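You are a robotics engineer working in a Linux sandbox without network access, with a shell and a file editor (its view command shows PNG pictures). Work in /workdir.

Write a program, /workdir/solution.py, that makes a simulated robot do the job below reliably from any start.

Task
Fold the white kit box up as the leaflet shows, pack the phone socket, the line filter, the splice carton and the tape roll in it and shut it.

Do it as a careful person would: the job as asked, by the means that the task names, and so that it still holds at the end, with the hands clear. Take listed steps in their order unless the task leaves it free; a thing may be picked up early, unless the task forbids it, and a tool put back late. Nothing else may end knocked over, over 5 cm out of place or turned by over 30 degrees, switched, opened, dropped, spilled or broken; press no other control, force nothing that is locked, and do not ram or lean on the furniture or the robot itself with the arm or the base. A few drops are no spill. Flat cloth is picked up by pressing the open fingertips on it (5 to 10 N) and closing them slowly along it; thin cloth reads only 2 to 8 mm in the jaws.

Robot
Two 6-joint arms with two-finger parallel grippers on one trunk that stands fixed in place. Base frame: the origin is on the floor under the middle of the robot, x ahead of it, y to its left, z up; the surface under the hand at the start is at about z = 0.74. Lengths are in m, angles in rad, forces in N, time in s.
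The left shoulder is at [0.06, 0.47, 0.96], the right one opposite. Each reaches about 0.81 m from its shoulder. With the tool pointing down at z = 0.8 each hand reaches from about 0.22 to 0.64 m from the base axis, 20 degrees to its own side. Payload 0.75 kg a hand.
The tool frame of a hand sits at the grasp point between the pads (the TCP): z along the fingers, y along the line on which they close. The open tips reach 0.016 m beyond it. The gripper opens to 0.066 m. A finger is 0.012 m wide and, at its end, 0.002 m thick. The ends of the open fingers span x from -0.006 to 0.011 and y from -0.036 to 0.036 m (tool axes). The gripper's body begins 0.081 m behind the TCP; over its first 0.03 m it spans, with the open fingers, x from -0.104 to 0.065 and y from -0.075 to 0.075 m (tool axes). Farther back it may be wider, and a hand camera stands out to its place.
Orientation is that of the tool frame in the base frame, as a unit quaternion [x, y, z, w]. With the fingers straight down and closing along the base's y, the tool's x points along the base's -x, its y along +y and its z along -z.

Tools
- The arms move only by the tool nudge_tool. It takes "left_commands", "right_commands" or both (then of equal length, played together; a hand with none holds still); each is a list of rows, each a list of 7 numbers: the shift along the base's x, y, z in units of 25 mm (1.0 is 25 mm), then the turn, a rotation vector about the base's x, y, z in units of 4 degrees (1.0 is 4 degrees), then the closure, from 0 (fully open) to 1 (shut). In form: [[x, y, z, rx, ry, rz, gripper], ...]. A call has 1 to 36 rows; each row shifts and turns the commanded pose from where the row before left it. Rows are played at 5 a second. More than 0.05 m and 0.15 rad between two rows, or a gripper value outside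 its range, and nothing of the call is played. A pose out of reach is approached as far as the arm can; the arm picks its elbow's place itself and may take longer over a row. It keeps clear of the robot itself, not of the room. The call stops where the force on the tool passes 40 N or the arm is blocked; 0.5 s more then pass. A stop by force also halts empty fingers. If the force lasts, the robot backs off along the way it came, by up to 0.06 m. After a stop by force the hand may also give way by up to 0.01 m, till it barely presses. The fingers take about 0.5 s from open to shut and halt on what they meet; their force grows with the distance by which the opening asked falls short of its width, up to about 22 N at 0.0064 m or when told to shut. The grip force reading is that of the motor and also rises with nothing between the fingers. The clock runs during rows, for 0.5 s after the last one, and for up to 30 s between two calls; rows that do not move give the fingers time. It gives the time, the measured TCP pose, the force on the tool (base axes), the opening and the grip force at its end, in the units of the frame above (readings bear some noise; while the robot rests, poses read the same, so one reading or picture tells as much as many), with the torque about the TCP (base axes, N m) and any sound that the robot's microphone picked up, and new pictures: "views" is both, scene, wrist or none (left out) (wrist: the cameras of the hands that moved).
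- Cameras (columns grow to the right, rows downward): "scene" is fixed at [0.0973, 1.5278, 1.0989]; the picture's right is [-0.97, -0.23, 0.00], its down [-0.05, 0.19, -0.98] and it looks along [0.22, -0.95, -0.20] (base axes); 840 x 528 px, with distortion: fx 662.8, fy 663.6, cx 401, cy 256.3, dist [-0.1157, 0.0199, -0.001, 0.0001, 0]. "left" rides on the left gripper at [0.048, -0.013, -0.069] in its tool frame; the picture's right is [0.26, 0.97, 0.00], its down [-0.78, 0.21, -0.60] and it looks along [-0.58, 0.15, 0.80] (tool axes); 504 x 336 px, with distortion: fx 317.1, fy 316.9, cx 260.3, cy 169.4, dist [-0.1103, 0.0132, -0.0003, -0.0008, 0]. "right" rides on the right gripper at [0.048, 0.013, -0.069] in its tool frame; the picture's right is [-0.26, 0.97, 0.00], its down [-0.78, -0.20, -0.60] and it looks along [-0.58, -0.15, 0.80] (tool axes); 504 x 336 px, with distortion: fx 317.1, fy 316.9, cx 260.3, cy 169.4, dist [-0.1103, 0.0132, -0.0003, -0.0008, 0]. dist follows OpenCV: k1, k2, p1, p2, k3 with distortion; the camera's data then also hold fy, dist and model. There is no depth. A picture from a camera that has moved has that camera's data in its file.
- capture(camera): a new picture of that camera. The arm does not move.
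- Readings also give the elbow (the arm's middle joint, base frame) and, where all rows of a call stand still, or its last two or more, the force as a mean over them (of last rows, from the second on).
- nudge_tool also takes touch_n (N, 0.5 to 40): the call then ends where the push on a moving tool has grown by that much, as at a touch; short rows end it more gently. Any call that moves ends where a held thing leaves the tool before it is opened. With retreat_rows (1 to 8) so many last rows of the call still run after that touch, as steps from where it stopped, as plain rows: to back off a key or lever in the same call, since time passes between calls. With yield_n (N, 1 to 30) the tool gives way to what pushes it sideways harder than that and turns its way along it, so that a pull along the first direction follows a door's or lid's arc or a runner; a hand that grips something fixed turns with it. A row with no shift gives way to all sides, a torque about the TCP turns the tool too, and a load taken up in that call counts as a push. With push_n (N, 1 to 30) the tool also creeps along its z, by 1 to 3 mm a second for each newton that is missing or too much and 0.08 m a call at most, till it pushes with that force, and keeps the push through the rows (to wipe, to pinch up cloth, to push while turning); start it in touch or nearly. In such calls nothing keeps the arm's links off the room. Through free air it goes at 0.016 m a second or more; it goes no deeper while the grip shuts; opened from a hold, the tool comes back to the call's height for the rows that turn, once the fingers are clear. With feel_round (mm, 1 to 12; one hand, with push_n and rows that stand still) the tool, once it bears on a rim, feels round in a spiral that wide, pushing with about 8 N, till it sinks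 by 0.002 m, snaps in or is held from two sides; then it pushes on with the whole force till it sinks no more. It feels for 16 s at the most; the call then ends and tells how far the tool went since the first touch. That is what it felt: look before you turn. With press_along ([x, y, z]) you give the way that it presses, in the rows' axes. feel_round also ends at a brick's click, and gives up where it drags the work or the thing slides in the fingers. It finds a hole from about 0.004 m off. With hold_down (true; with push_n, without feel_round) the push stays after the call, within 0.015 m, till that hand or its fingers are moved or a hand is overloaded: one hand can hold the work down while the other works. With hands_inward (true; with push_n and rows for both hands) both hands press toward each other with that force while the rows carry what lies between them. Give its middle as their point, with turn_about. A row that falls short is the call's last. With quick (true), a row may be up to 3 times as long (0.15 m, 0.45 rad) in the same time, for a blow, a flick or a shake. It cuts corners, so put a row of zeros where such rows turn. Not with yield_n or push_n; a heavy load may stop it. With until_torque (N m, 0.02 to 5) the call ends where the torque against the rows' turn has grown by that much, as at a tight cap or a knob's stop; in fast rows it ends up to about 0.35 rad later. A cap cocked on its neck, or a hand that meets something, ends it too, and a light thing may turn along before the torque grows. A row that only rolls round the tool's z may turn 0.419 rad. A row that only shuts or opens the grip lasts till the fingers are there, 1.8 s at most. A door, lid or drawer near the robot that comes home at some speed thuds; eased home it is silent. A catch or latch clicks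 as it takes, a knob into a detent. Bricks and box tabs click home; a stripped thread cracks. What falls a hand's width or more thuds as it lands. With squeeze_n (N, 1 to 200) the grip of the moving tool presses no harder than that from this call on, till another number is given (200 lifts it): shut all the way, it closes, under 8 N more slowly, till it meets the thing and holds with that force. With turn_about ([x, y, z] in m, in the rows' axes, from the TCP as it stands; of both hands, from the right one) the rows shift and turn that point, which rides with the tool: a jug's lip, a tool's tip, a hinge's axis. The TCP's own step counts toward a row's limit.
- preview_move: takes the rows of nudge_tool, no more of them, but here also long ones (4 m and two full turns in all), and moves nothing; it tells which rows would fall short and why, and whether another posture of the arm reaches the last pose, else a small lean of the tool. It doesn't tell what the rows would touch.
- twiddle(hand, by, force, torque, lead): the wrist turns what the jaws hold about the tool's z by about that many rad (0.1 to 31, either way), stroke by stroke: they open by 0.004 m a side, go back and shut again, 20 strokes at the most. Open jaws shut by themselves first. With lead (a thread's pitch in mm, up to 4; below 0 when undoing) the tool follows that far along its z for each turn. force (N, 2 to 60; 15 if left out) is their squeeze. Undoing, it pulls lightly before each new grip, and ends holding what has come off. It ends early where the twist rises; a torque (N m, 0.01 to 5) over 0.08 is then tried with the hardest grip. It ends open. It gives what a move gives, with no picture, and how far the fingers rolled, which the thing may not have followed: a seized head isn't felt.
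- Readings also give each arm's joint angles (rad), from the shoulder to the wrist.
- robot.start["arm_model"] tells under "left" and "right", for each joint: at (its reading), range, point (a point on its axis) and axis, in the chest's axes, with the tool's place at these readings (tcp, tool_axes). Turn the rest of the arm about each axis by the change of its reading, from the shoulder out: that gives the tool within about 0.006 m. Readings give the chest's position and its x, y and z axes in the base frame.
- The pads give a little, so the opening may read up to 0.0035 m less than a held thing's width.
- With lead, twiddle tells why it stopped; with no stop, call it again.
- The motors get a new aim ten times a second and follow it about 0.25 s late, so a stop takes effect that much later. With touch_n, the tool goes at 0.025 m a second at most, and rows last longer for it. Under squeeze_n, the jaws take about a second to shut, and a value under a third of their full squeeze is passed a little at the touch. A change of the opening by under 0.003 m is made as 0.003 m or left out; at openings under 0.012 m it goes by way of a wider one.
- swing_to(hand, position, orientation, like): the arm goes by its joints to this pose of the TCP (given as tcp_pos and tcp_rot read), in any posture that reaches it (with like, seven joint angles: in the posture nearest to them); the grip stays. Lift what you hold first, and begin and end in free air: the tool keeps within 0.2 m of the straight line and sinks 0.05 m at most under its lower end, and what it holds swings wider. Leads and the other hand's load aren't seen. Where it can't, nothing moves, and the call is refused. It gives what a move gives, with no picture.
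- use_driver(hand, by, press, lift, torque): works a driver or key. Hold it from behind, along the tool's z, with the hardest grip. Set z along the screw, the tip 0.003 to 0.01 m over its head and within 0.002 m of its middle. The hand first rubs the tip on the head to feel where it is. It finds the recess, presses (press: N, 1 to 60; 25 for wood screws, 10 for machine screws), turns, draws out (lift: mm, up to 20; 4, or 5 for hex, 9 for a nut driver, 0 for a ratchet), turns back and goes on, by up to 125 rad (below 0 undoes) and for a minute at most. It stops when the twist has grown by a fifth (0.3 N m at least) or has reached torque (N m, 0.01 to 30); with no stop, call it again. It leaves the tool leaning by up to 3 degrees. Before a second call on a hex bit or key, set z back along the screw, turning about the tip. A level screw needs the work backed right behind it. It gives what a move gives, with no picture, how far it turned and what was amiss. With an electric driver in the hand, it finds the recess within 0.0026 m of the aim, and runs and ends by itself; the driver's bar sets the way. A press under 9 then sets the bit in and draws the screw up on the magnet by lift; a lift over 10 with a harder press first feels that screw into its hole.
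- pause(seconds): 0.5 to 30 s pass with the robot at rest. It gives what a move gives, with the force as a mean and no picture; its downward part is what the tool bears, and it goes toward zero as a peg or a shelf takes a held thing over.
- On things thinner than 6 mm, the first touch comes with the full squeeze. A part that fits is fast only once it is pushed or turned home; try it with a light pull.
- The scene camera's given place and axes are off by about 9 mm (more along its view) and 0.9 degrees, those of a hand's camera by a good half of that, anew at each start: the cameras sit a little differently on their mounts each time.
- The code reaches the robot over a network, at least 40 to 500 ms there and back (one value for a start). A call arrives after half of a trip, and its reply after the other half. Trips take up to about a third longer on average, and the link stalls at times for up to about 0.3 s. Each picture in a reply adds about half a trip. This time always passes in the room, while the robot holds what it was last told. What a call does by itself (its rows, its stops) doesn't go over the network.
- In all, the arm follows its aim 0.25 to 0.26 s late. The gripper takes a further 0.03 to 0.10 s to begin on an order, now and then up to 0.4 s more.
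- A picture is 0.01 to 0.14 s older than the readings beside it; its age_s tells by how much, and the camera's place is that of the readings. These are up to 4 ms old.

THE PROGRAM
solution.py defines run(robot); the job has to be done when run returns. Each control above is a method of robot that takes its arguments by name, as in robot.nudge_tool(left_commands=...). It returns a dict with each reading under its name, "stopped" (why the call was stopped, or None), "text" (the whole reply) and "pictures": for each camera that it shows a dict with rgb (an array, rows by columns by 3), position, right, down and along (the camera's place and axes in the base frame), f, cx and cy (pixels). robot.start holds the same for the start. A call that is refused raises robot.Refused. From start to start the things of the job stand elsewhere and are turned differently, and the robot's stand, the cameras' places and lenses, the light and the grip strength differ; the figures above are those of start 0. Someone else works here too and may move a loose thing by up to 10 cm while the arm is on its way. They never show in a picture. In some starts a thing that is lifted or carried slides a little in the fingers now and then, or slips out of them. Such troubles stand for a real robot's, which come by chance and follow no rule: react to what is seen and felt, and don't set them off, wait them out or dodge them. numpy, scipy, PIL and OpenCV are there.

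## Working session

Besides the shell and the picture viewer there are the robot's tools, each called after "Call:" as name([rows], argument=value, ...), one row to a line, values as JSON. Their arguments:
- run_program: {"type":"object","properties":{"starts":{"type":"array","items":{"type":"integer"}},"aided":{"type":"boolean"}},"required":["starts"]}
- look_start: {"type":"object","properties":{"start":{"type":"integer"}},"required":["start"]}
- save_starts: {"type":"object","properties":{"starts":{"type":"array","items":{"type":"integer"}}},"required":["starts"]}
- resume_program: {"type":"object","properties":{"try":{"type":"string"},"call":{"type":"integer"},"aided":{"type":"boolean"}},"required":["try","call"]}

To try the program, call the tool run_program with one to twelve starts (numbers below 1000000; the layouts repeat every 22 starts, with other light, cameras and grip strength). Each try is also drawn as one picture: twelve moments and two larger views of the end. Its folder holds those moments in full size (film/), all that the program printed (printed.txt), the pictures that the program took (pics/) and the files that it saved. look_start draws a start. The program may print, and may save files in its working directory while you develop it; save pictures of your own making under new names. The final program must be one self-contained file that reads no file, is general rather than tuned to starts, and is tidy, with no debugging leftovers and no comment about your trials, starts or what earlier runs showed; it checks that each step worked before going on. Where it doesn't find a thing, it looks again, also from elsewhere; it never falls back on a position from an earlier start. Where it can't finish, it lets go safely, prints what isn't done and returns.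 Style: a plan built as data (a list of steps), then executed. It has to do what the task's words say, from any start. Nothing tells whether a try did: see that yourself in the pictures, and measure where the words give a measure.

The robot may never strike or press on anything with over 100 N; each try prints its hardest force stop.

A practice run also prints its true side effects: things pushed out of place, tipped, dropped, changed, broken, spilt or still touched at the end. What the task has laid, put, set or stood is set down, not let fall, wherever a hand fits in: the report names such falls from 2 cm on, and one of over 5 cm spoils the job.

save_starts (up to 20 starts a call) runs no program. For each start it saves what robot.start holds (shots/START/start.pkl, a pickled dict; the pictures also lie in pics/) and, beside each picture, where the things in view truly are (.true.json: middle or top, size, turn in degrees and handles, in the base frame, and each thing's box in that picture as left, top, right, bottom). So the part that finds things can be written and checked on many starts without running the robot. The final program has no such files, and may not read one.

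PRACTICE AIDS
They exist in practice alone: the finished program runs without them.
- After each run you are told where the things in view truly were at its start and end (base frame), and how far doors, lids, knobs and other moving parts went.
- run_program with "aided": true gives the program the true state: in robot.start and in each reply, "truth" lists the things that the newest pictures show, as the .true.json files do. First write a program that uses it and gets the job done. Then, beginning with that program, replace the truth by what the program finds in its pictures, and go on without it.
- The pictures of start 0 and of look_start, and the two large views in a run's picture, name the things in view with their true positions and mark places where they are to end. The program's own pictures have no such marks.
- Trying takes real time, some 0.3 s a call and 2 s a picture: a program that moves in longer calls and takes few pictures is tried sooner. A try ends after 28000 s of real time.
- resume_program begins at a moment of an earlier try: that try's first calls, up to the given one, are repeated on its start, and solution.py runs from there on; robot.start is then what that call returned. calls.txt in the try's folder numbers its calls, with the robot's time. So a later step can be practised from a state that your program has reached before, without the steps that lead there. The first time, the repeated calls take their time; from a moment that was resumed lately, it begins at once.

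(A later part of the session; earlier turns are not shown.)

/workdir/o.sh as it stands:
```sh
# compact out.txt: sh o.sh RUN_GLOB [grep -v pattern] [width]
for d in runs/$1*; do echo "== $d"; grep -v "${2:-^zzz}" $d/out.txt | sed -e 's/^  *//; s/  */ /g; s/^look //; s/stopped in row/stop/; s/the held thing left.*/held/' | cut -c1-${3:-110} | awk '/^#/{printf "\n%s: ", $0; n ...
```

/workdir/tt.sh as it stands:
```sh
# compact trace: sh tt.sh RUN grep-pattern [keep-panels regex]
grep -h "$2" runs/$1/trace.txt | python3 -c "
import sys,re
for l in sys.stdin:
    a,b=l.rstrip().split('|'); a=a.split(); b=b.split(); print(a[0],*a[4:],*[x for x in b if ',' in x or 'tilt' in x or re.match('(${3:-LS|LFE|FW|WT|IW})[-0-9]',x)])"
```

```bash
cd /workdir; cat src/f_pack.py src/g_plan.py src/z_dev.py
```

```text
# ---------------------------------------------------------------- moving the things

# Where each thing goes in the box, and where the right hand puts things down for the left (box axes).
SLOTS = {"phone socket": (26, -48), "line filter": (-45, -31), "splice carton": (42, 27), "tape roll": (-36, 31)}
HANDOVER = (-45, -160)

# A way to move a thing: the tool's pose where it takes it, the thing as it lies in the jaws, their span, and its goal.
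Transfer = namedtuple("Transfer", "pose item span goal")


def hand_points(width):
    """Points on the fingers and just ahead of the camera and the gripper's body, in tool axes."""
    fingers = [(x, s * (width / 2 + y), TIP[2] - d) for s in (1, -1) for d in range(0, 72, 4)
               for x in (-1.6 - .37 * d, TIP[0], 8.1 + .2 * d) for y in (RECESS * d, TIP_THICKNESS + .44 * d)]
    camera = [(x, y, -60) for x in (35, 50, 65) for y in range(-30, 31, 10)]
    return np.array(fingers + camera + [(x, y, -75) for x in range(-104, 66, 13) for y in range(-75, 76, 15)], float)


def headroom(heights, points):
    return (points[:, 2] - BENCH - heights[cells(points)]).min()


def within_reach(arm, T):
    """Whether the arm gets there and a little higher, and keeps off the robot's body."""
    return carry(T, [TIP, -EZ * 130])[:, 0].min() - 33 * abs(T[0, 1]) > 212 and arm.room([T, pose(EZ * 45) @ T]) > .045


def grasps(arm, item, heights, tilt):
    """The ways in which the hand can take a thing, the plainest first: the tool's pose, the thing in the jaws, their span."""
    quarters = {0: 0, 90: 0 if item.length == item.width else 150} if item.length < OPEN - 4 else {0: 0}
    leeway = 10 if item.width > 50 else 24
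    turns = [(q + skew, cost + 2 * abs(skew), item.length if q else item.width) for q, cost in quarters.items()
             for skew in ([0] if cost else np.linspace(-leeway, leeway, 7))]
    turns = [(a, 0, item.width) for a in range(0, 180, 15)] if item.round else turns
    ways = product(turns, (0, 8, -8), [pitch for pitch in (0, -12, 12, -24, 24, -34, -45) if abs(pitch) <= tilt], (0, 180))
    for (angle, _, span), roll, pitch, flip in sorted(ways, key=lambda way: way[0][1] + 4 * abs(way[1]) + abs(way[2])):
        held = Item(item.name, item.x, item.y, item.yaw + (angle if item.round else (angle + 45) % 90 - 45))
        R = leaning(turn(EZ, item.yaw + angle + flip) @ EY, roll, pitch)
        T = placed([item.x, item.y, BENCH + 5.5 + OPEN / 2 * abs(sind(roll)) + TIP_WIDTH / 2 * abs(sind(pitch))], R)
        if within_reach(arm, T) and headroom(heights, carry(T, hand_points(min(span + 22, OPEN)))) > 2:
            yield T, held, span


def carrying(move, heights):
    """The tool's poses along the way of a transfer, each as low as what lies beneath allows."""
    A, B = move.item, move.goal
    hold, spin = inv(A.frame) @ move.pose, (B.yaw - A.yaw + 180) % 360 - 180
    shares = np.linspace(0, 1, 2 + int(max(np.hypot(B.x - A.x, B.y - A.y) / 18, abs(spin) / 6)))
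    items = [Item(A.name, A.x + (B.x - A.x) * t, A.y + (B.y - A.y) * t, A.yaw + spin * t) for t in shares]
    wide, hand = cv2.dilate(heights, square(13)), hand_points(move.span)
    lifts = [14 - min(headroom(wide, item.points() - EZ * item.height), headroom(wide, carry(item.frame @ hold, hand))) for item in items]
    return [pose(EZ * max(lifts[max(k - 1, 0):k + 2])) @ item.frame @ hold for k, item in enumerate(items)]


def plan_transfer(job, arm, item, places, tilt):
    """The plainest way to take a thing to one of these places (x, y, turns), the earlier the better; or None."""
    heights, best = job.heights(without=item.name), (np.inf, None)
    for rank, (T, held, span) in enumerate(islice(grasps(arm, item, heights, tilt), 24)):
        hold, hand = inv(held.frame) @ T, hand_points(span + 8)
        for order, (x, y, turns) in enumerate(places):
            if 3 * rank + order >= best[0]:
                break
            for yaw in sorted(turns, key=lambda yaw: -cosd(yaw - held.yaw)):
                move = Transfer(T, held, span, Item(item.name, x, y, yaw))
                U = move.goal.frame @ hold
                if (within_reach(arm, U) and headroom(heights, carry(U, hand)) > 1 and heights[cells(move.goal.points())].max() < 4
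                        and arm.room([T, *carrying(move, heights), U]) > .045):
                    best = (3 * rank + order, move)
                    break
    return best[1]


def places_in_box(job, arm, item):
    """Free places on the box's floor round the thing's own slot; the more attempts have failed, the more."""
    offsets = sorted(product(range(-120, 121, 3), repeat=2), key=norm)
    slots = [slot for slot in np.add(SLOTS[item.name], offsets) if (np.abs(slot) + [item.length / 2, item.width / 2] < INSIDE).all()]
    room = cv2.dilate(job.heights(without=item.name), square(3))
    spots = (Item(item.name, *carry(job.box.frame, [*slot, 0])[:2], job.box.yaw) for slot in slots)
    turns = job.box.yaw + np.arange(0, 360, 15 if item.round else 90 if item.length == item.width else 180)
    free = ((spot.x, spot.y, turns) for spot in spots if room[cells(spot.points())].max() < 4)
    return list(islice(free, 21 * 3 ** (job.attempt // 3)))


def grid_distance(point):
    return norm(GRID[..., :2] - point[:2], axis=2)


def places_on_bench(allowed, near, job, arm, item):
    """Bare places with room for a hand around them, the nearest first.

    The floor looks much like the bench, so none lies close to the robot or beyond the last thing that was seen on the bench.
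    """
    free = (distance_from(~job.bare) > 42) & (distance_from(job.heights(without=item.name) > 0) > 60) & allowed
    free &= (GRID[..., 0] > 335) & (GRID[..., 1] > job.bench_end - 5) & (grid_distance(arm.shoulder) < 660)
    near = item.frame[:2, 3] if near is None else near
    spots = sorted(GRID[::4, ::4][free[::4, ::4]], key=lambda spot: norm(spot[:2] - near) + 4 * max(spot[0] - 470, 0))
    return [(x, y, np.arange(0, 360, 30)) for x, y, _ in spots[:40] + spots[40::8]]


def overlook(job, arm, T):
    """A pose just over a grasp from which the camera sees the thing; it leans toward the shoulder as far as it must."""
    heights, axis = cv2.dilate(job.heights(), square(13)), unit(np.cross(EZ, arm.shoulder - T[:3, 3]))
    poses = [placed(carry(T, TIP), turn(axis, lean) @ T[:3, :3]) @ pose([20, 0, -90]) for lean in (0, 8, 16, 24)]
    poses = [pose(EZ * max(0, 30 - headroom(heights, carry(U, hand_points(OPEN))))) @ U for U in poses]
    return next((U for U in poses if arm.room([U]) > .04), poses[-1])


def neighbours(job, item):
    """The other things on the bench that lie near this one, the nearest first."""
    distances = {name: np.hypot(other.x - item.x, other.y - item.y) for name, other in job.items.items()}
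    return sorted((name for name in distances if 0 < distances[name] < 130 and not job.packed(name)), key=distances.get)


def transfer(job, arm, name, places_for, tilt=45):
    """Look at a thing from just over it, pick it up and set it down elsewhere. Returns False if the hand has no way to."""
    rig, item = job.rig, job.items[name]
    move = plan_transfer(job, arm, item, places_for(job, arm, item), tilt)
    if not move:
        return False
    picture = job.picture_from(arm, overlook(job, arm, move.pose))
    for other in neighbours(job, item):
        job.note_item(picture, other)
    if not job.note_item(picture, name):
        job.lose(name, item.frame[:3, 3])
        raise Trouble(f"the {name} is not where it was")
    item = job.items[name]
    move = plan_transfer(job, arm, item, places_for(job, arm, item), tilt)
    if not move:
        return False
    holds = lambda: -6 < arm.opening - move.span < 6
    rig.travel(arm, pose(EZ * 45) @ move.pose, min(move.span + 22, OPEN))
    rig.move(arm, pose(EZ * 28) @ move.pose, Via())
    rig.settle(arm, 1.5)
    job.lose(name, item.frame[:3, 3])
    rig.move(arm, move.pose, Via(), step=10)
    if arm.miss()[2] > 7:
        raise Trouble(f"a finger has landed on the {name}")
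    rig.move(arm, Via(width=0, rows=4), Via(rows=2))
    if not holds():
        raise Trouble(f"the {name} is not held as planned")
    down = pose(EZ * job.heights()[cells(move.goal.points())].max()) @ move.goal.frame @ inv(move.item.frame) @ move.pose
    arm.bias = np.zeros(6)
    if not rig.move(arm, *carrying(move, job.heights()), Via(), step=18, may_stop=True) or not holds():
        job.lose(name, carry(arm.true_pose(), TIP))
        set_down(job, arm, move)
        raise Trouble(f"the {name} has slipped")
    job.lose(name, move.goal.frame[:3, 3])
    rig.settle(arm, 2)
    if rig.move(arm, down, Via(), step=10, may_stop=True) and holds():
        job.items[name] = move.goal
    rig.move(arm, Via(width=min(move.span + 8, OPEN), rows=3), Via(rows=1), *carrying(move, job.heights())[-1:], step=14)
    return True


def set_down(job, arm, move):
    """Lower what may still be in the jaws onto what lies beneath, and let it go."""
    T = arm.true_pose()
    if arm.opening > 10:
        foot = carry(T @ inv(move.pose), move.item.points() - EZ * move.item.height)
        job.rig.move(arm, Via(pose(-EZ * max(0, headroom(job.heights(), foot) - 2)) @ T, 0), step=10, may_stop=True)
        job.rig.move(arm, Via(width=min(arm.opening + 10, OPEN), rows=3))


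def work_area(job):
    """The distance from where the blank and the fingers that fold it are going to be."""
    flat = [Box(box.x, box.y, box.yaw) for box in (CREASING_PLACE, FOLDING_PLACE)]
    way = [Box(job.box.x, job.box.y, job.box.yaw).toward(CREASING_PLACE, share) for share in (.4, .6, .8)]
    lanes = np.array([np.r_[point, 0] + PANELS[name].outward * (length + d) + np.cross(PANELS[name].outward, EZ) * side
                      for name, (point, length) in CREASES.items() for d in range(0, 45, 3) for side in range(-18, 19, 3)])
    return distance_from(heights_of(np.concatenate([box.points() for box in flat + way] + [carry(box.frame, lanes) for box in flat])) > 0)


def look_round(job):
    """Look at what is still unknown of the work area, till no part of it could hide a thing."""
    for _ in range(6):
        depth = distance_from(broad(job.bare | (job.heights() > 0), 13) | job.searched | (work_area(job) > 45))
        if depth.max() > 15 and len(job.items) < len(SIZES):
            point = GRID[np.unravel_index(depth.argmax(), depth.shape)]
            job.searched |= grid_distance(point) < 25
            with suppress(Trouble):
                job.survey(*point[:2])


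def make_room(job):
    """Put aside the things that lie where the box is to be folded, as far as the calibrated hands can."""
    job.look()
    look_round(job)
    for name in list(job.lost):
        job.find(name)
    distance = work_area(job)
    in_the_way = [name for name, item in job.items.items() if distance[cells(item.points())].min() < 8]
    aside = partial(places_on_bench, distance > 55, None)
    for further in ([], LOOKOUTS[-2:]) if in_the_way else ():
        for x, y in further:
            job.survey(x, y)
        if any(transfer(job, arm, name, aside) for name in in_the_way for arm in job.calibrated()[::-1]):
            return False
    return True


def all_found(job):
    """Look for all things anew, as the blank may have taken some along."""
    for name, item in list(job.items.items()):
        job.lose(name, item.frame[:3, 3])
    return all(job.find(name) for name in SIZES)


def pack(job, name):
    """The left hand packs. What it cannot take as it lies is first put where it can, or is freed of its neighbours."""
    job.look()
    item = job.find(name)
    if job.packed(name):
        return True
    if not transfer(job, job.left, name, places_in_box, 24):
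        handy = (grid_distance(job.left.shoulder) < 625) & (grid_distance(item.frame[:, 3]) > 25)
        handover = partial(places_on_bench, handy, carry(job.box.frame, [*HANDOVER, 0])[:2])
        for other, arm in product([name] + neighbours(job, item), (job.right, job.left)):
            if other in job.items and transfer(job, arm, other, handover):
                return False
        job.lose(name, item.frame[:3, 3])


# ---------------------------------------------------------------- the plan

# A step's function checks whether its goal is reached and returns True if so; else it makes one attempt.
Step = namedtuple("Step", "goal work arguments attempts", defaults=((), 5))

PLAN = [
    Step("blank found and left hand calibrated", calibrate, ("left", 13), 3),
    Step("way clear for the blank", make_room, (), 10),
    Step("left side up", crease, ("left side", 62, 146, None), 14),
    Step("blank in the middle", bring_to, (CREASING_PLACE,)),
    Step("right hand calibrated", calibrate, ("right", 8), 3),
    Step("things found", all_found, (), 2),
    Step("room to fold", make_room, (), 10),
    Step("right side up", crease, ("right side", 75, 152), 16),
    Step("left side upright", crease, ("left side", 75, 152), 8),
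    Step("left wing up", crease, ("left lid wing", 84, 174), 16),
    Step("right wing up", crease, ("right lid wing", 84, 174), 16),
    Step("flap up", crease, ("lid flap", 60, 129), 16),
    Step("inner wall's edge raised", crease, ("inner wall", 6.5, 0), 12),
    Step("box in both hands' reach", bring_to, (FOLDING_PLACE,)),
    Step("right front ear in", front_ear_in, ("right",)),
    Step("left front ear in", front_ear_in, ("left",)),
    Step("front wall up", front_wall_up, (), 8),
    Step("inner wall creased", inner_wall_creased),
    Step("inner wall rolled and its tabs home", inner_wall_rolled),
    Step("back ears in", back_ears_in),
    Step("back wall and lid up", back_wall_up),
    *[Step(f"{name} packed", pack, (name,), 12) for name in SIZES],
    Step("lid shut", lid_shut),
]


def reach(job, step):
    """Work at a step till its own check finds it done. Returns whether it did."""
    for job.attempt in range(step.attempts):
        try:
            if step.work(job, *step.arguments):
                return True
        except Trouble as trouble:
            print(f"{step.goal}: {trouble}")
            job.withdraw()
    return False


def run(robot):
    job = Job(robot)
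    steps = list(PLAN)
    while steps and reach(job, steps[0]):
        steps.pop(0)
    job.withdraw()
    print("Not done: " + "; ".join(step.goal for step in steps) if steps else "The box is folded, packed and shut.")


import os, pickle, time, traceback
OUT = open('out.txt', 'w')
_m = re.search(r'(\d+)_start(\d+)', os.getcwd())
RUN, START = (int(_m[1]), int(_m[2])) if _m else (0, int(os.environ.get('START', 14)))
def say(*a): print(*a, file=OUT, flush=True)
def r1(v, n=1): return np.round(np.asarray(v, float), n).tolist()
AB = {'left side':'LS','right side':'RS','left front ear':'LFE','right front ear':'RFE','left back ear':'LBE','right back ear':'RBE','front wall':'FW','wall top':'WT','inner wall':'IW','back wall':'BW','lid':'LID','left lid wing':'LW','right lid wing':'RW','lid flap':'FL'}
class Log:
    def __init__(s, robot):
        s.r = robot; s.start = robot.start; s.Refused = robot.Refused; s.log = [('start', {}, dict(robot.start, pictures=dict(robot.start.get('pictures', {}))))]; s.truth = {}; s.take(robot.start)
    def hook(s, n, k, r): pass
    def take(s, r):
        if 'truth' in r: s.truth = {t['name'].replace('white kit box ', '').replace('white kit box', 'box'): t for t in r['truth']}
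    def __getattr__(s, n):
        f = getattr(s.r, n)
        def g(**k):
            r = f(**k); s.log.append((n, k, dict(r, pictures=dict(r.get('pictures') or {})))); s.take(r); s.hook(n, k, r)
            if n == 'nudge_tool':
                x = [l for l in r['text'].split('\n') if l and not l.startswith(('left_', 'right_', 'time', 'chest', 'left joints', 'right joints', 'stops so', 'picture')) and '.png' not in l]
                if x: say('   !', OFFSET + len(s.log) - 1, re.sub(r'\(the readings.*?\)', '', ' '.join(x))[:130])
            return r
        return g
def true_box(job):
    th = job.rig.robot.truth
    if 'box' not in th: return None
    if 'back wall' not in th and 'lid' in th:
        p = (np.array(th['lid']['pivot']) - th['box']['centre']) * 1000; p = turn(EZ, -th['box']['yaw']) @ p; th['back wall'] = dict(now=np.degrees(np.arctan2(p[2], p[1] - 94.6)), pivot=None)
    if 'lid' not in th and 'lid flap' in th:
        p = (np.array(th['lid flap']['pivot']) - th['box']['centre']) * 1000; p = turn(EZ, -th['box']['yaw']) @ p - EY * 94.6; lid = np.degrees(np.arccos(np.clip((p[1:] @ p[1:] - 52.1 ** 2 - 182 ** 2) / (2 * 52.1 * 182), -1, 1))) * (norm(p[1:]) < 230)
        th['lid'] = dict(now=lid, pivot=None); th.setdefault('back wall', dict(now=np.degrees(np.arctan2(p[2], p[1]) - np.arctan2(182 * sind(lid), 52.1 + 182 * cosd(lid))), pivot=None))
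    b = th['box']; flat = lambda *n: all(k in th and abs(th[k]['now']) < 2 for k in n)
    ref = {'left side': (-91, 0), 'right side': (91, 0), 'front wall': (0, -94.5), 'back wall': (0, 94.6)}
    if flat('front wall'): ref['wall top'] = (0, -146.6)
    if flat('back wall'): ref['lid'] = (0, 146.7)
    a = np.array([(0, 0)] + [v for k, v in ref.items() if k in th and th[k]['pivot'] is not None]); c = np.array([b['centre'][:2]] + [th[k]['pivot'][:2] for k in ref if k in th and th[k]['pivot'] is not None]) * 1000
    yaw = np.degrees(np.angle((((c - c.mean(0)) @ [1, 1j]) * ((a - a.mean(0)) @ [1, -1j])).sum())) if len(a) > 2 else b['yaw']
    return Box(*(c.mean(0) - turn(EZ, yaw)[:2, :2] @ a.mean(0)), yaw, {k: th[k]['now'] if k in th and k != 'floor' else job.box.angles[k] for k in PANELS})
TRACE = open('trace.txt', 'w'); STATES = {}; OFFSET = 0; FAKE = os.environ.get('FAKE'); RESUME = None; STOP = None; SNAP = ()
import sys
def angles_text(th, only=None): return ' '.join(f"{v}{th[k]['now']:.0f}" for k, v in AB.items() if k in th and abs(th[k]['now']) > 1.5 and (not only or k in only))
def call_no(job): return OFFSET + len(job.rig.robot.log) - 1
def box_error(job):
    b = true_box(job) if job.box else None
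    if b is None or not hasattr(job, 'D'): return b, ''
    E = inv(job.box.frame) @ job.D @ b.frame; th = job.rig.robot.truth
    return b, f"{E[0,3]:.1f},{E[1,3]:.1f},{heading(E):.1f}" + (f" tilt{th['box']['tilt']}" if th['box']['tilt'] > 1 else '')
def trace(job, n, k, r):
    if 'left_tcp_pos' not in r or job.box is None: return
    f = sys._getframe(2); names = []
    while f and len(names) < 2:
        if f.f_code.co_name not in ('g', 'call', 'play', 'move', 'hook', '<lambda>', 'travel', 'wrapped'): names.append(f'{f.f_code.co_name}:{f.f_lineno}')
        f = f.f_back
    t = f"c{call_no(job)} t{r['time_s']:.0f} {' '.join(names)}"; B = inv(job.box.frame)
    for a in job.rig.arms.values():
        if a.name + '_commands' in k or k.get('hand') == a.name:
            a.read(r); t += f" {a.name[0]}{str([round(v) for v in carry(B @ a.true_pose(), TIP)]).replace(' ', '')}e{str([round(v) for v in a.miss()]).replace(' ', '')} w{a.opening:.1f}/{a.width:.0f} g{a.squeeze:.0f} F{norm(a.felt):.0f}"
    if 'transfer' in t or 'set_down' in t:
        for a in job.rig.arms.values():
            for nm in SIZES:
                th = job.rig.robot.truth.get(nm)
                if th and hasattr(job, 'D') and a.name + '_commands' in k:
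                    p = carry(job.D, np.array(th['centre']) * 1000); d = p - carry(a.true_pose(), TIP)
                    if norm(d) < 60: t += f" {nm[:4]}{str([round(v) for v in d]).replace(' ', '')}t{th.get('tilt')}"
    print(t, '|', box_error(job)[1], angles_text(job.rig.robot.truth), file=TRACE, flush=True)
_locate, _look, _note, _plan, _calibrate = locate_box, Job.look, Job.note_item, plan_transfer, calibrate
def locate_box(pictures, box, loose):
    job = JOB; before = job.box; f = _locate(pictures, box, loose); job.box = f.box
    b, e = box_error(job); job.box = before; th = job.rig.robot.truth
    keep(job, pictures[-1], 'look', prior=vars(box), loose=dict(loose), n=len(pictures))
    say(f"  look c{call_no(job)}" + '+' * (len(pictures) - 1), f"{f.share:.2f} d{f.doubt:.1f}", e, *[f"{AB[n]}{f.box.angles[n]:.0f}" + (f"/{th[n]['now'] + (th['inner wall']['now'] if n == 'wall top' and 'inner wall' in th else 0):.0f}" if n in th else '') for n in loose])
    return f
LOOKS = []; SEEN = []
def keep(job, picture, kind, **more):
    c = next(c for c in job.cameras.values() if c.last is picture); b = true_box(job) if hasattr(job, 'D') else None; th = job.rig.robot.truth
    if b: F = job.D @ b.frame; b = dict(x=F[0, 3], y=F[1, 3], yaw=heading(F), angles=b.angles)
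    items = {n: (*carry(job.D, np.array(th[n]['centre']) * 1000), th[n]['yaw'] + heading(job.D), th[n].get('tilt')) for n in SIZES if n in th and hasattr(job, 'D')}
    LOOKS.append(dict(kind=kind, call=call_no(job), hand=c.arm.name, rgb=picture.rgb, focal=picture.focal, centre=picture.centre, dist=picture.dist, pose=picture.pose, q=picture.q,
                      fingers=picture.fingers, tints=c.tints, true=b, seen=[k for k in PANELS if k in th], items=items, box=vars(job.box), known={n: (i.x, i.y, i.yaw) for n, i in job.items.items()}, **more))
def note_item(job, picture, name):
    if not LOOKS or LOOKS[-1]['rgb'] is not picture.rgb: keep(job, picture, 'item', name=name, who=sys._getframe(1).f_code.co_name)
    old = dict(job.items); r = _note(job, picture, name); th = job.rig.robot.truth
    if name in th and hasattr(job, 'D'):
        c = carry(job.D, np.array(th[name]['centre']) * 1000); t = Item(name, c[0], c[1], th[name]['yaw'] + heading(job.D)); px = picture.project(t.points()); vis = (picture.shows(px) & (sample(picture.fingers, px) == 0)).mean()
        if r: i = job.items[name]; say(f"  see c{call_no(job)} {name[:6]} {i.x:.0f},{i.y:.0f} e{np.hypot(i.x - t.x, i.y - t.y):.0f},{0 if i.round else (i.yaw - t.yaw + 45) % 90 - 45:.0f}")
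        elif vis > .9: say(f"  MISS c{call_no(job)} {name[:6]} {t.x:.0f},{t.y:.0f}")
    elif r: i = job.items[name]; say(f"  see c{call_no(job)} {name[:6]} {i.x:.0f},{i.y:.0f}")
    return r
Job.note_item = note_item
def plan_transfer(job, arm, item, places, tilt):
    t = time.time(); m = _plan(job, arm, item, places, tilt)
    say(f"  plan {arm.name[0]} {item.name[:6]} n{len(places)}", f"tilt{np.degrees(np.arccos(-m.pose[2, 2])):.0f} skew{m.item.yaw - item.yaw:.0f} -> {m.goal.x:.0f},{m.goal.y:.0f}" if m else None, f't{time.time() - t:.0f}' * (time.time() - t > 3)); return m
ARM_KEYS = ('command', 'aim', 'width', 'force', 'drift', 'bias', 'adrift')
def dump(job, k):
    return pickle.dumps(dict(k=k, arms={n: {k: getattr(a, k) for k in ARM_KEYS} for n, a in job.rig.arms.items()}, box=job.box and vars(job.box), clicks=job.rig.clicks, D=getattr(job, 'D', None),
        cams={a.name: (c.values, c.mount, c.tints, c.hidden) for a, c in job.cameras.items()}, items={n: (i.x, i.y, i.yaw) for n, i in job.items.items()}, rest=dict(bench_end=job.bench_end, lost=job.lost, bare=job.bare, searched=job.searched, stirred=job.stirred, unsure=job.unsure, attempt=job.attempt)))
def load(job, data):
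    d = pickle.loads(data); job.box = Box(**d['box']); job.rig.clicks = d['clicks']; vars(job).update(d['rest']); job.items = {n: Item(n, *v) for n, v in d['items'].items()}
    if d['D'] is not None: job.D = d['D']
    for a, c in job.cameras.items():
        v, c.mount, c.tints, c.hidden = d['cams'][a.name]; c.adopt(v); c.last.fingers = c.hidden; vars(a).update(d['arms'][a.name])
    return d['k']
def logged(k, step):
    def work(job, *a):
        if job.box: STATES[call_no(job)] = dump(job, k)
        if job.attempt == 0: say(f"# {k} {step.goal} c{call_no(job)} t{job.rig.reply['time_s']:.0f}")
        if STOP is not None and k >= STOP: raise KeyboardInterrupt
        try: r = step.work(job, *a)
        except Trouble as e:
            say(f'  TROUBLE c{call_no(job)}', str(e)[:50]); SEEN.append((k, str(e)[:18]))
            if SEEN.count(SEEN[-1]) > 2: raise KeyboardInterrupt
            raise
        if k == 0 and true_box(job): job.D = job.box.frame @ inv(true_box(job).frame)
        if step.work is calibrate: c = job.cameras[job.rig.arms[a[0]]]; say('  cal', len(c.views), r1(c.misfits, 0))
        if r and k in SNAP: job.rig.robot.capture(camera='scene')
        return r
    return step._replace(work=work)
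_run, _init = run, Job.__init__
def run(robot):
    global OFFSET
    L = Log(robot); t = time.time(); PLAN[:] = [logged(k, s) for k, s in enumerate(PLAN)]
    if RESUME: OFFSET = RESUME[1]; L.start = dict(robot.start, pictures=pickle.load(open(f'/workdir/runs/{RESUME[0]:03d}_start{START}/first.pkl', 'rb')))
    pickle.dump(L.start['pictures'], open('first.pkl', 'wb'))
    def init(job, robot):
        global JOB
        JOB = job; _init(job, robot); L.hook = lambda n, k, r: trace(job, n, k, r)
        if RESUME:
            for c in job.cameras.values(): c.last.rgb = c.last.rgb
            del PLAN[:load(job, pickle.load(open(f'/workdir/runs/{RESUME[0]:03d}_start{START}/states.pkl', 'rb'))[RESUME[1]])]
    Job.__init__ = init
    try: _run(L)
    except KeyboardInterrupt: pass
    except Exception: say(traceback.format_exc()[-900:])
    finally: pickle.dump(LOOKS, open('looks.pkl', 'wb')); pickle.dump(STATES, open('states.pkl', 'wb')); pickle.dump(L.log, open('log.pkl', 'wb')); say('real', round(time.time() - t), 'sim', JOB.rig.reply.get('time_s'), '|', angles_text(L.truth))
```

```bash
cd /workdir; ls runs | tail -30
```

```text
044_start14
045_start14
046_start14
047_start14
048_start14
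049_start14
050_start14
051_start14
052_start14
053_start14
054_start14
055_start14
056_start14
057_start14
058_start0
058_start14
058_start3
058_start4
059_start0
059_start15
059_start3
059_start7
060_start1012
060_start1020
060_start1022
060_start1025
060_start22
060_start25
060_start29
060_start38
```

```bash
cd /workdir; for r in $(ls runs | grep -E '^0(58|59|60)_start[0-9]{1,2}$'); do echo "== $r"; sh tt.sh $r 'scoop.*inner_wall_creased' 'FW|WT|IW' | head -6; done 2>&1 | cut -c1-170
```

```text
== 058_start0
c362 r[1,-199,81]e[1,0,1] w33.0/34 g0 F9 1.0,0.3,-0.2 WT7 IW6
c363 r[2,-199,16]e[2,0,1] w33.0/34 g0 F8 1.0,0.3,-0.2 WT7 IW6
c366 r[2,-173,20]e[2,-4,-1] w33.3/34 g1 F5 1.0,0.3,-0.2 WT14 IW13
c367 r[5,-116,44]e[5,-3,1] w43.2/44 g1 F9 1.0,0.3,-0.2 WT106 IW18
c368 r[0,-189,69]e[0,2,1] w59.5/60 g0 F11 1.0,0.5,-0.1 WT53 IW8
== 058_start14
c340 r[-3,-198,82]e[-3,1,2] w33.5/34 g0 F8 0.5,0.6,-0.1 IW11
c341 r[-2,-198,16]e[-2,2,1] w33.5/34 g0 F7 0.5,0.6,-0.1 IW11
c344 r[5,-173,20]e[5,-4,-1] w33.8/34 g1 F6 0.5,0.6,-0.1 WT8 IW19
c345 r[6,-114,45]e[6,-2,2] w42.3/44 g0 F11 0.5,0.6,-0.1 WT95 IW28
c346 r[2,-190,69]e[2,1,1] w59.8/60 g0 F10 0.5,0.6,-0.1 WT46 IW13
== 058_start3
== 058_start4
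c344 r[0,-201,80]e[0,-1,0] w33.7/34 g0 F8 -1.8,5.0,-0.1 WT3 IW11
c345 r[0,-199,14]e[0,0,-1] w33.7/34 g0 F8 -1.8,5.0,-0.1 WT3 IW11
c346 r[3,-171,21]e[3,-2,0] w33.7/34 g1 F6 -1.8,5.0,-0.1 WT8 IW18
c347 r[6,-116,43]e[6,-4,1] w42.9/44 g0 F11 -1.8,5.0,-0.1 WT90 IW27
c348 r[-3,-191,66]e[-3,0,-1] w60.1/60 g0 F9 -1.8,5.0,-0.1 WT44 IW12
== 059_start0
== 059_start15
c327 r[0,-198,81]e[0,2,1] w33.0/34 g0 F7 1.7,0.7,0.3 IW11
c328 r[0,-199,15]e[0,0,1] w33.0/34 g0 F8 1.7,0.7,0.3 IW11
c329 r[3,-173,19]e[3,-4,-2] w33.3/34 g1 F7 1.7,0.7,0.3 WT8 IW20
c330 r[3,-115,43]e[3,-2,1] w43.0/44 g0 F11 1.7,0.7,0.3 WT101 IW27
c331 r[-2,-189,69]e[-2,2,1] w59.5/60 g0 F10 1.7,0.7,0.3 WT49 IW12
== 059_start3
c377 r[0,-199,79]e[0,0,-1] w34.1/34 g0 F9 1.2,3.3,-0.2 IW13
c378 r[-1,-199,15]e[-1,0,1] w34.1/34 g0 F8 1.2,3.3,-0.2 IW13
c381 r[3,-172,19]e[3,-3,-2] w34.3/34 g0 F6 1.2,3.3,-0.2 WT5 IW19
c382 r[5,-117,40]e[5,-4,-2] w42.6/44 g1 F12 1.2,3.3,-0.2 WT20 IW109
c383 r[2,-192,68]e[2,-1,0] w60.3/60 g0 F11 1.2,3.3,-0.2 WT8 IW54
== 059_start7
c409 r[0,-201,80]e[0,-2,0] w35.4/34 g0 F9 1.9,1.5,0.1 IW10
c410 r[0,-200,15]e[0,-1,0] w35.4/34 g0 F8 1.9,1.5,0.1 IW10
c411 r[5,-173,21]e[5,-3,0] w33.0/34 g1 F5 1.9,1.5,0.1 WT8 IW19
c412 r[6,-116,42]e[6,-4,0] w42.5/44 g0 F11 1.9,1.5,0.1 WT97 IW26
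c413 r[1,-191,67]e[1,0,0] w59.5/60 g0 F11 1.9,1.5,0.1 WT47 IW12
== 060_start22
c357 r[-1,-199,79]e[-1,0,-1] w34.1/34 g0 F8 0.0,0.6,0.2 WT5 IW10
c358 r[-1,-199,14]e[-1,0,-1] w34.1/34 g0 F8 0.0,0.6,0.2 WT5 IW10
c361 r[3,-172,21]e[3,-2,0] w34.1/34 g1 F5 0.0,0.6,0.2 WT11 IW17
c362 r[6,-115,43]e[6,-2,0] w42.5/44 g1 F12 0.0,0.6,0.2 WT102 IW24
c363 r[0,-188,69]e[0,2,1] w60.1/60 g0 F10 0.0,0.6,0.2 WT50 IW11
== 060_start25
c353 r[0,-198,80]e[0,1,0] w33.4/34 g0 F9 1.4,2.2,-0.4 WT3 IW13
c354 r[0,-197,15]e[0,2,0] w33.4/34 g0 F9 1.4,2.2,-0.4 WT3 IW13
c357 r[3,-173,20]e[3,-4,-1] w33.8/34 g0 F6 1.4,2.2,-0.4 WT7 IW19
c358 r[7,-118,43]e[7,-6,0] w45.4/44 g1 F10 1.4,2.2,-0.4 WT26 IW98
c359 r[1,-192,66]e[1,-2,-2] w59.8/60 g0 F8 1.4,2.2,-0.4 WT11 IW48
== 060_start29
c433 r[-1,-200,81]e[-1,-1,1] w33.8/34 g0 F9 -0.1,2.0,-0.2 IW13
c434 r[0,-199,16]e[0,0,1] w33.8/34 g0 F9 -0.1,2.0,-0.2 IW13
c437 r[2,-174,19]e[2,-5,-2] w34.2/34 g1 F5 -0.1,2.0,-0.2 WT6 IW19
c438 r[6,-117,41]e[6,-5,-1] w42.9/44 g0 F12 -0.1,2.0,-0.2 WT27 IW100
c439 r[-1,-190,67]e[-1,1,-1] w59.7/60 g0 F11 -0.1,2.0,-0.2 WT11 IW50
== 060_start38
```

```bash
cd /workdir; sh o.sh 060_start10 'cal\|^  look' 60 | cut -c1-2600
```

```text
== runs/060_start1012

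# 1 way clear for the blank c19 t72: see c20 phone 371,11 e2,-1 | see c20 line f 453,-55 e1,-1 | see c21 tape r 548,51 e1,0 | see c22 splice 343,110 e1,0 | plan l phone n94 tilt0 skew0 -> 470,612  | see c23 line f 451,-54 e2,1 | see c23 phone 369,12 e1,-1 | plan l phone n94 tilt0 skew0 -> 470,612  | plan l line f n80 tilt34 skew0 -> 362,672  | see c36 line f 454,-50 e5,-0 | plan l line f n80 tilt45 skew0 -> 362,672  | plan l tape r n80 tilt24 skew0 -> 470,720  | see c48 tape r 546,51 e1,0 | plan l tape r n80 tilt24 skew0 -> 470,720  | plan l splice n73 tilt0 skew0 -> 542,540  | see c59 splice 343,109 e2,1 | plan l splice n73 tilt0 skew0 -> 542,540  | 
# 2 shuffle 0 c70 t198: plan l phone n60 tilt0 skew0 -> 374,0  | see c71 splice 541,540 e1,-0 | see c71 tape r 474,723 e3,0 | see c71 phone 473,610 e1,-0 | plan l phone n61 tilt0 skew0 -> 374,0  | 
# 3 shuffle 1 c81 t225: plan l line f n52 tilt0 skew0 -> 422,84  | see c82 line f 364,668 e1,3 | plan l line f n64 tilt0 skew0 -> 422,84  | 
# 4 shuffle 2 c92 t253: plan l splice n60 tilt0 skew0 -> 338,120  | see c93 splice 542,539 e2,-0 | plan l splice n60 tilt0 skew0 -> 338,120  | 
# 5 shuffle 3 c102 t275: plan l tape r n60 tilt0 skew0 -> 506,564  | see c103 tape r 476,723 e1,0 | plan l tape r n60 tilt0 skew0 -> 506,564  | 
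# 6 shuffle 4 c112 t296: plan l phone n93 tilt0 skew0 -> 386,660  | see c113 line f 420,83 e3,3 | see c113 phone 371,-1 e1,-0 | plan l phone n94 tilt0 skew0 -> 386,660  | 
# 7 shuffle 5 c125 t326: plan l line f n81 tilt0 skew0 -> 434,744  | see c126 splice 340,119 e2,-2 | see c126 line f 421,84 e2,2 | plan l line f n81 tilt0 skew0 -> 434,744  | 
# 8 shuffle 6 c136 t355: plan l splice n71 tilt0 skew0 -> 338,756  | see c137 splice 340,119 e2,0 | plan l splice n71 tilt0 skew0 -> 338,756  | 
# 9 shuffle 7 c148 t383: plan l tape r n69 tilt0 skew0 -> 374,0  | see c149 tape r 505,563 e1,0 | plan l tape r n69 tilt0 skew0 -> 374,0  | 
# 10 shuffle 8 c157 t405: plan l phone n77 tilt0 skew0 -> 446,60  | see c158 line f 433,743 e2,1 | see c158 phone 390,659 e0,0 | plan l phone n77 tilt0 skew0 -> 446,60  | 
# 11 shuffle 9 c167 t433: plan l line f n64 tilt0 skew0 -> 350,96  | see c168 splice 337,756 e1,-2 | see c168 line f 434,743 e2,1 | plan l line f n64 tilt0 skew0 -> 350,96  | 
# 12 shuffle 10 c177 t460: plan l splice n78 tilt0 skew0 -> 458,600  | see c178 splice 336,756 e1,-0 | plan l splice n78 tilt0 skew0 -> 458,600  | 
# 13 shuffle 11 c185 t479: plan l tape r n91 tilt0 skew0 -> 374,672  | see c186 phone 445,58 e2,-0 | see c186 line f 349,94 e3,1 | see c186 tape r 375,-1 e0,0 | plan l tape r n91 tilt0 skew0 -> 374,672  | real 792 sim 516.8 |  | 
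== runs/060_start1020

# 1 way clear for the blank c18 t76: see c20 phone 369,-14 e1,-0 | see c20 splice 382,-103 e1,-2 | see c23 line f 482,-41 e1,0 | see c23 tape r 566,-7 e0,0 | plan l phone n45 tilt0 skew0 -> 578,720  | see c24 splice 382,-102 e1,-0 | see c24 line f 480,-40 e2,0 | see c24 phone 369,-14 e1,-0 | plan l phone n45 tilt0 skew0 -> 578,720  | plan l splice n42 tilt34 skew0 -> 686,264  | see c34 splice 382,-102 e1,-0 | plan l splice n42 tilt34 skew0 -> 686,264  | plan l line f n42 tilt45 skew0 -> 686,432  | see c45 tape r 566,-6 e1,0 | see c45 line f 482,-36 e4,-3 | plan l line f n42 tilt34 skew8 -> 686,432  | 
# 2 shuffle 0 c55 t180: plan l phone n41 tilt0 skew0 -> 374,0  | see c56 phone 578,718 e1,-0 | plan l phone n41 tilt0 skew0 -> 374,0  | 
# 3 shuffle 1 c66 t206: plan l line f n4 tilt24 skew0 -> 578,720  | see c67 line f 689,430 e1,-0 | plan l line f n4 tilt24 skew0 -> 578,720  | 
# 4 shuffle 2 c76 t227: plan l splice n0 None  | 
# 5 shuffle 3 c76 t227: plan l tape r n0 None  | 
# 6 shuffle 4 c76 t227: plan l phone n0 None  | 
# 7 shuffle 5 c76 t227: plan l line f n0 None  | 
# 8 shuffle 6 c76 t227: plan l splice n0 None  | 
# 9 shuffle 7 c76 t227: plan l tape r n0 None  | 
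# 10 shuffle 8 c76 t227: plan l phone n0 None  | 
# 11 shuffle 9 c76 t227: plan l line f n0 None  | 
# 12 shuffle 10 c76 t227: plan l splice n0 None  | 
# 13 shuffle 11 c76 t227: plan l tape r n0 None  | real 333 sim 236.6 |  | 
== runs/060_start1022

# 1 way clear for the blank c18 t71: see c19 line f 291,19 e1,-1 | see c20 phone 379,-70 e1,-0 | see c20 tape r 482,-154 e1,0 | plan l line f n60 tilt0 skew0 -> 338,636  | see c21 phone 377,-69 e2,-0 | see c21 line f 290,19 e2,-3 | plan l line f n60 tilt0 skew0 -> 338,636  | plan l phone n55 tilt12 skew0 -> 434,672  | see c30 phone 379,-69 e0,-0 | plan l phone n55 tilt12 skew0 -> 434,672  | 
# 2 shuffle 0 c38 t132: plan l phone n46 tilt0 skew0 -> 374,0  | see c39 phone 434,674 e2,0 | plan l phone n46 tilt0 skew0 -> 374,0  | 
# 3 shuffle 1 c47 t156: plan l line f n47 tilt0 skew0 -> 470,708  | see c48 line f 339,634 e3,1 | plan l line f n47 tilt0 skew0 -> 470,708  | 
# 4 shuffle 2 c57 t179: plan l tape r n53 None  | 
# 5 shuffle 3 c57 t179: plan l phone n53 tilt0 skew0 -> 374,648  | see c58 phone 374,-1 e1,1 | plan l phone n53 tilt0 skew0 -> 374,648  | 
# 6 shuffle 4 c66 t205: plan l line f n45 tilt0 skew0 -> 374,0  | see c67 line f 469,706 e2,0 | plan l line f n45 tilt0 skew0 -> 374,0  | 
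# 7 shuffle 5 c79 t234: plan l tape r n53 None  | 
# 8 shuffle 6 c79 t234: plan l phone n44 tilt0 skew0 -> 470,768  | see c80 phone 374,646 e2,-0 | plan l phone n44 tilt0 skew0 -> 470,768  | 
# 9 shuffle 7 c90 t256: plan l line f n51 tilt0 skew0 -> 374,648  | see c91 line f 375,0 e1,0 | plan l line f n51 tilt0 skew0 -> 374,648  | 
# 10 shuffle 8 c101 t285: plan l tape r n47 None  | 
# 11 shuffle 9 c101 t285: plan l phone n43 tilt0 skew0 -> 374,0  | see c102 phone 472,767 e3,-0 | plan l phone n43 tilt0 skew0 -> 374,0  | 
# 12 shuffle 10 c112 t312: plan l line f n45 tilt0 skew0 -> 470,768  | see c113 line f 376,645 e2,0 | plan l line f n45 tilt0 skew0 -> 470,768  | 
# 13 shuffle 11 c123 t335: plan l tape r n53 None  | real 494 sim 343.6 |  | 
== runs/060_start1025

# 1 way clear for the blank c18 t73: see c19 phone 488,-41 e1,-1 | see c19 splice 323,-23 e1,1 | see c20 line f 320,68 e1,0 | plan l phone n59 tilt24 skew-3 -> 338,648  | see c22 phone 489,-41 e1,-0 | plan l phone n59 tilt24 skew-3 -> 338,648  | plan l splice n57 tilt0 skew0 -> 578,552  | see c32 splice 322,-23 e1,0 | plan l splice n57 tilt0 skew0 -> 578,552  | plan l line f n48 tilt0 skew0 -> 626,444  | see c42 line f 318,68 e1,-1 | plan l line f n48 tilt0 skew0 -> 626,444  | 
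# 2 shuffle 0 c51 t168: plan l phone n20 tilt0 skew0 -> 374,-12  | see c52 phone 337,647 e2,1 | plan l phone n59 tilt0 skew0 -> 374,-12  | 
# 3 shuffle 1 c60 t193: plan l line f n65 tilt0 skew0 -> 338,648  | see c61 line f 625,443 e2,1 | plan l line f n65 tilt0 skew0 -> 338,648  | 
# 4 shuffle 2 c70 t218: plan l splice n62 tilt0 skew0 -> 386,720  | see c71 splice 578,551 e1,-1 | plan l splice n62 tilt0 skew0 -> 386,720  | 
# 5 shuffle 3 c80 t239: plan l phone n63 tilt0 skew0 -> 458,780  | see c81 phone 374,-12 e2,0 | plan l phone n63 tilt0 skew0 -> 458,780  | TROUBLE c86 the phone socket is not held as planned | see c91 phone 458,-60 e2,0 | plan l phone n63 tilt24 skew0 -> 458,780  | see c92 phone 457,-59 e3,0 | plan l phone n63 tilt24 skew0 -> 458,780  | 
# 6 shuffle 4 c102 t298: plan l line f n58 tilt0 skew0 -> 374,-12  | see c103 splice 384,718 e1,-0 | see c103 line f 337,648 e1,-0 | plan l line f n65 tilt0 skew0 -> 374,-12  | 
# 7 shuffle 5 c114 t325: plan l splice n59 tilt0 skew0 -> 518,636  | see c115 phone 457,779 e1,0 | see c115 splice 384,719 e1,-0 | plan l splice n59 tilt0 skew0 -> 518,636  | 
# 8 shuffle 6 c122 t346: plan l phone n49 tilt0 skew0 -> 338,648  | see c123 phone 457,780 e1,0 | plan l phone n50 tilt0 skew0 -> 338,648  | 
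# 9 shuffle 7 c132 t364: plan l line f n81 tilt0 skew0 -> 422,708  | see c133 line f 374,-12 e1,-0 | plan l line f n81 tilt0 skew0 -> 422,708  | 
# 10 shuffle 8 c143 t394: plan l splice n65 tilt0 skew0 -> 374,-12  | see c144 splice 520,636 e1,0 | plan l splice n65 tilt0 skew0 -> 374,-12  | 
# 11 shuffle 9 c153 t417: plan l phone n83 tilt0 skew0 -> 494,636  | see c154 line f 424,707 e0,-1 | see c154 phone 341,649 e0,-0 | plan l phone n82 tilt0 skew0 -> 494,636  | 
# 12 shuffle 10 c161 t438: plan l line f n62 tilt0 skew0 -> 350,840  | see c162 phone 492,635 e2,-1 | see c162 line f 424,707 e0,1 | plan l line f n62 tilt0 skew0 -> 350,840  | 
# 13 shuffle 11 c169 t453: plan l splice n76 tilt0 skew0 -> 374,660  | see c170 splice 373,-12 e1,0 | plan l splice n76 tilt0 skew0 -> 374,660  | real 731 sim 491.7 |  | 
18:56:46
```

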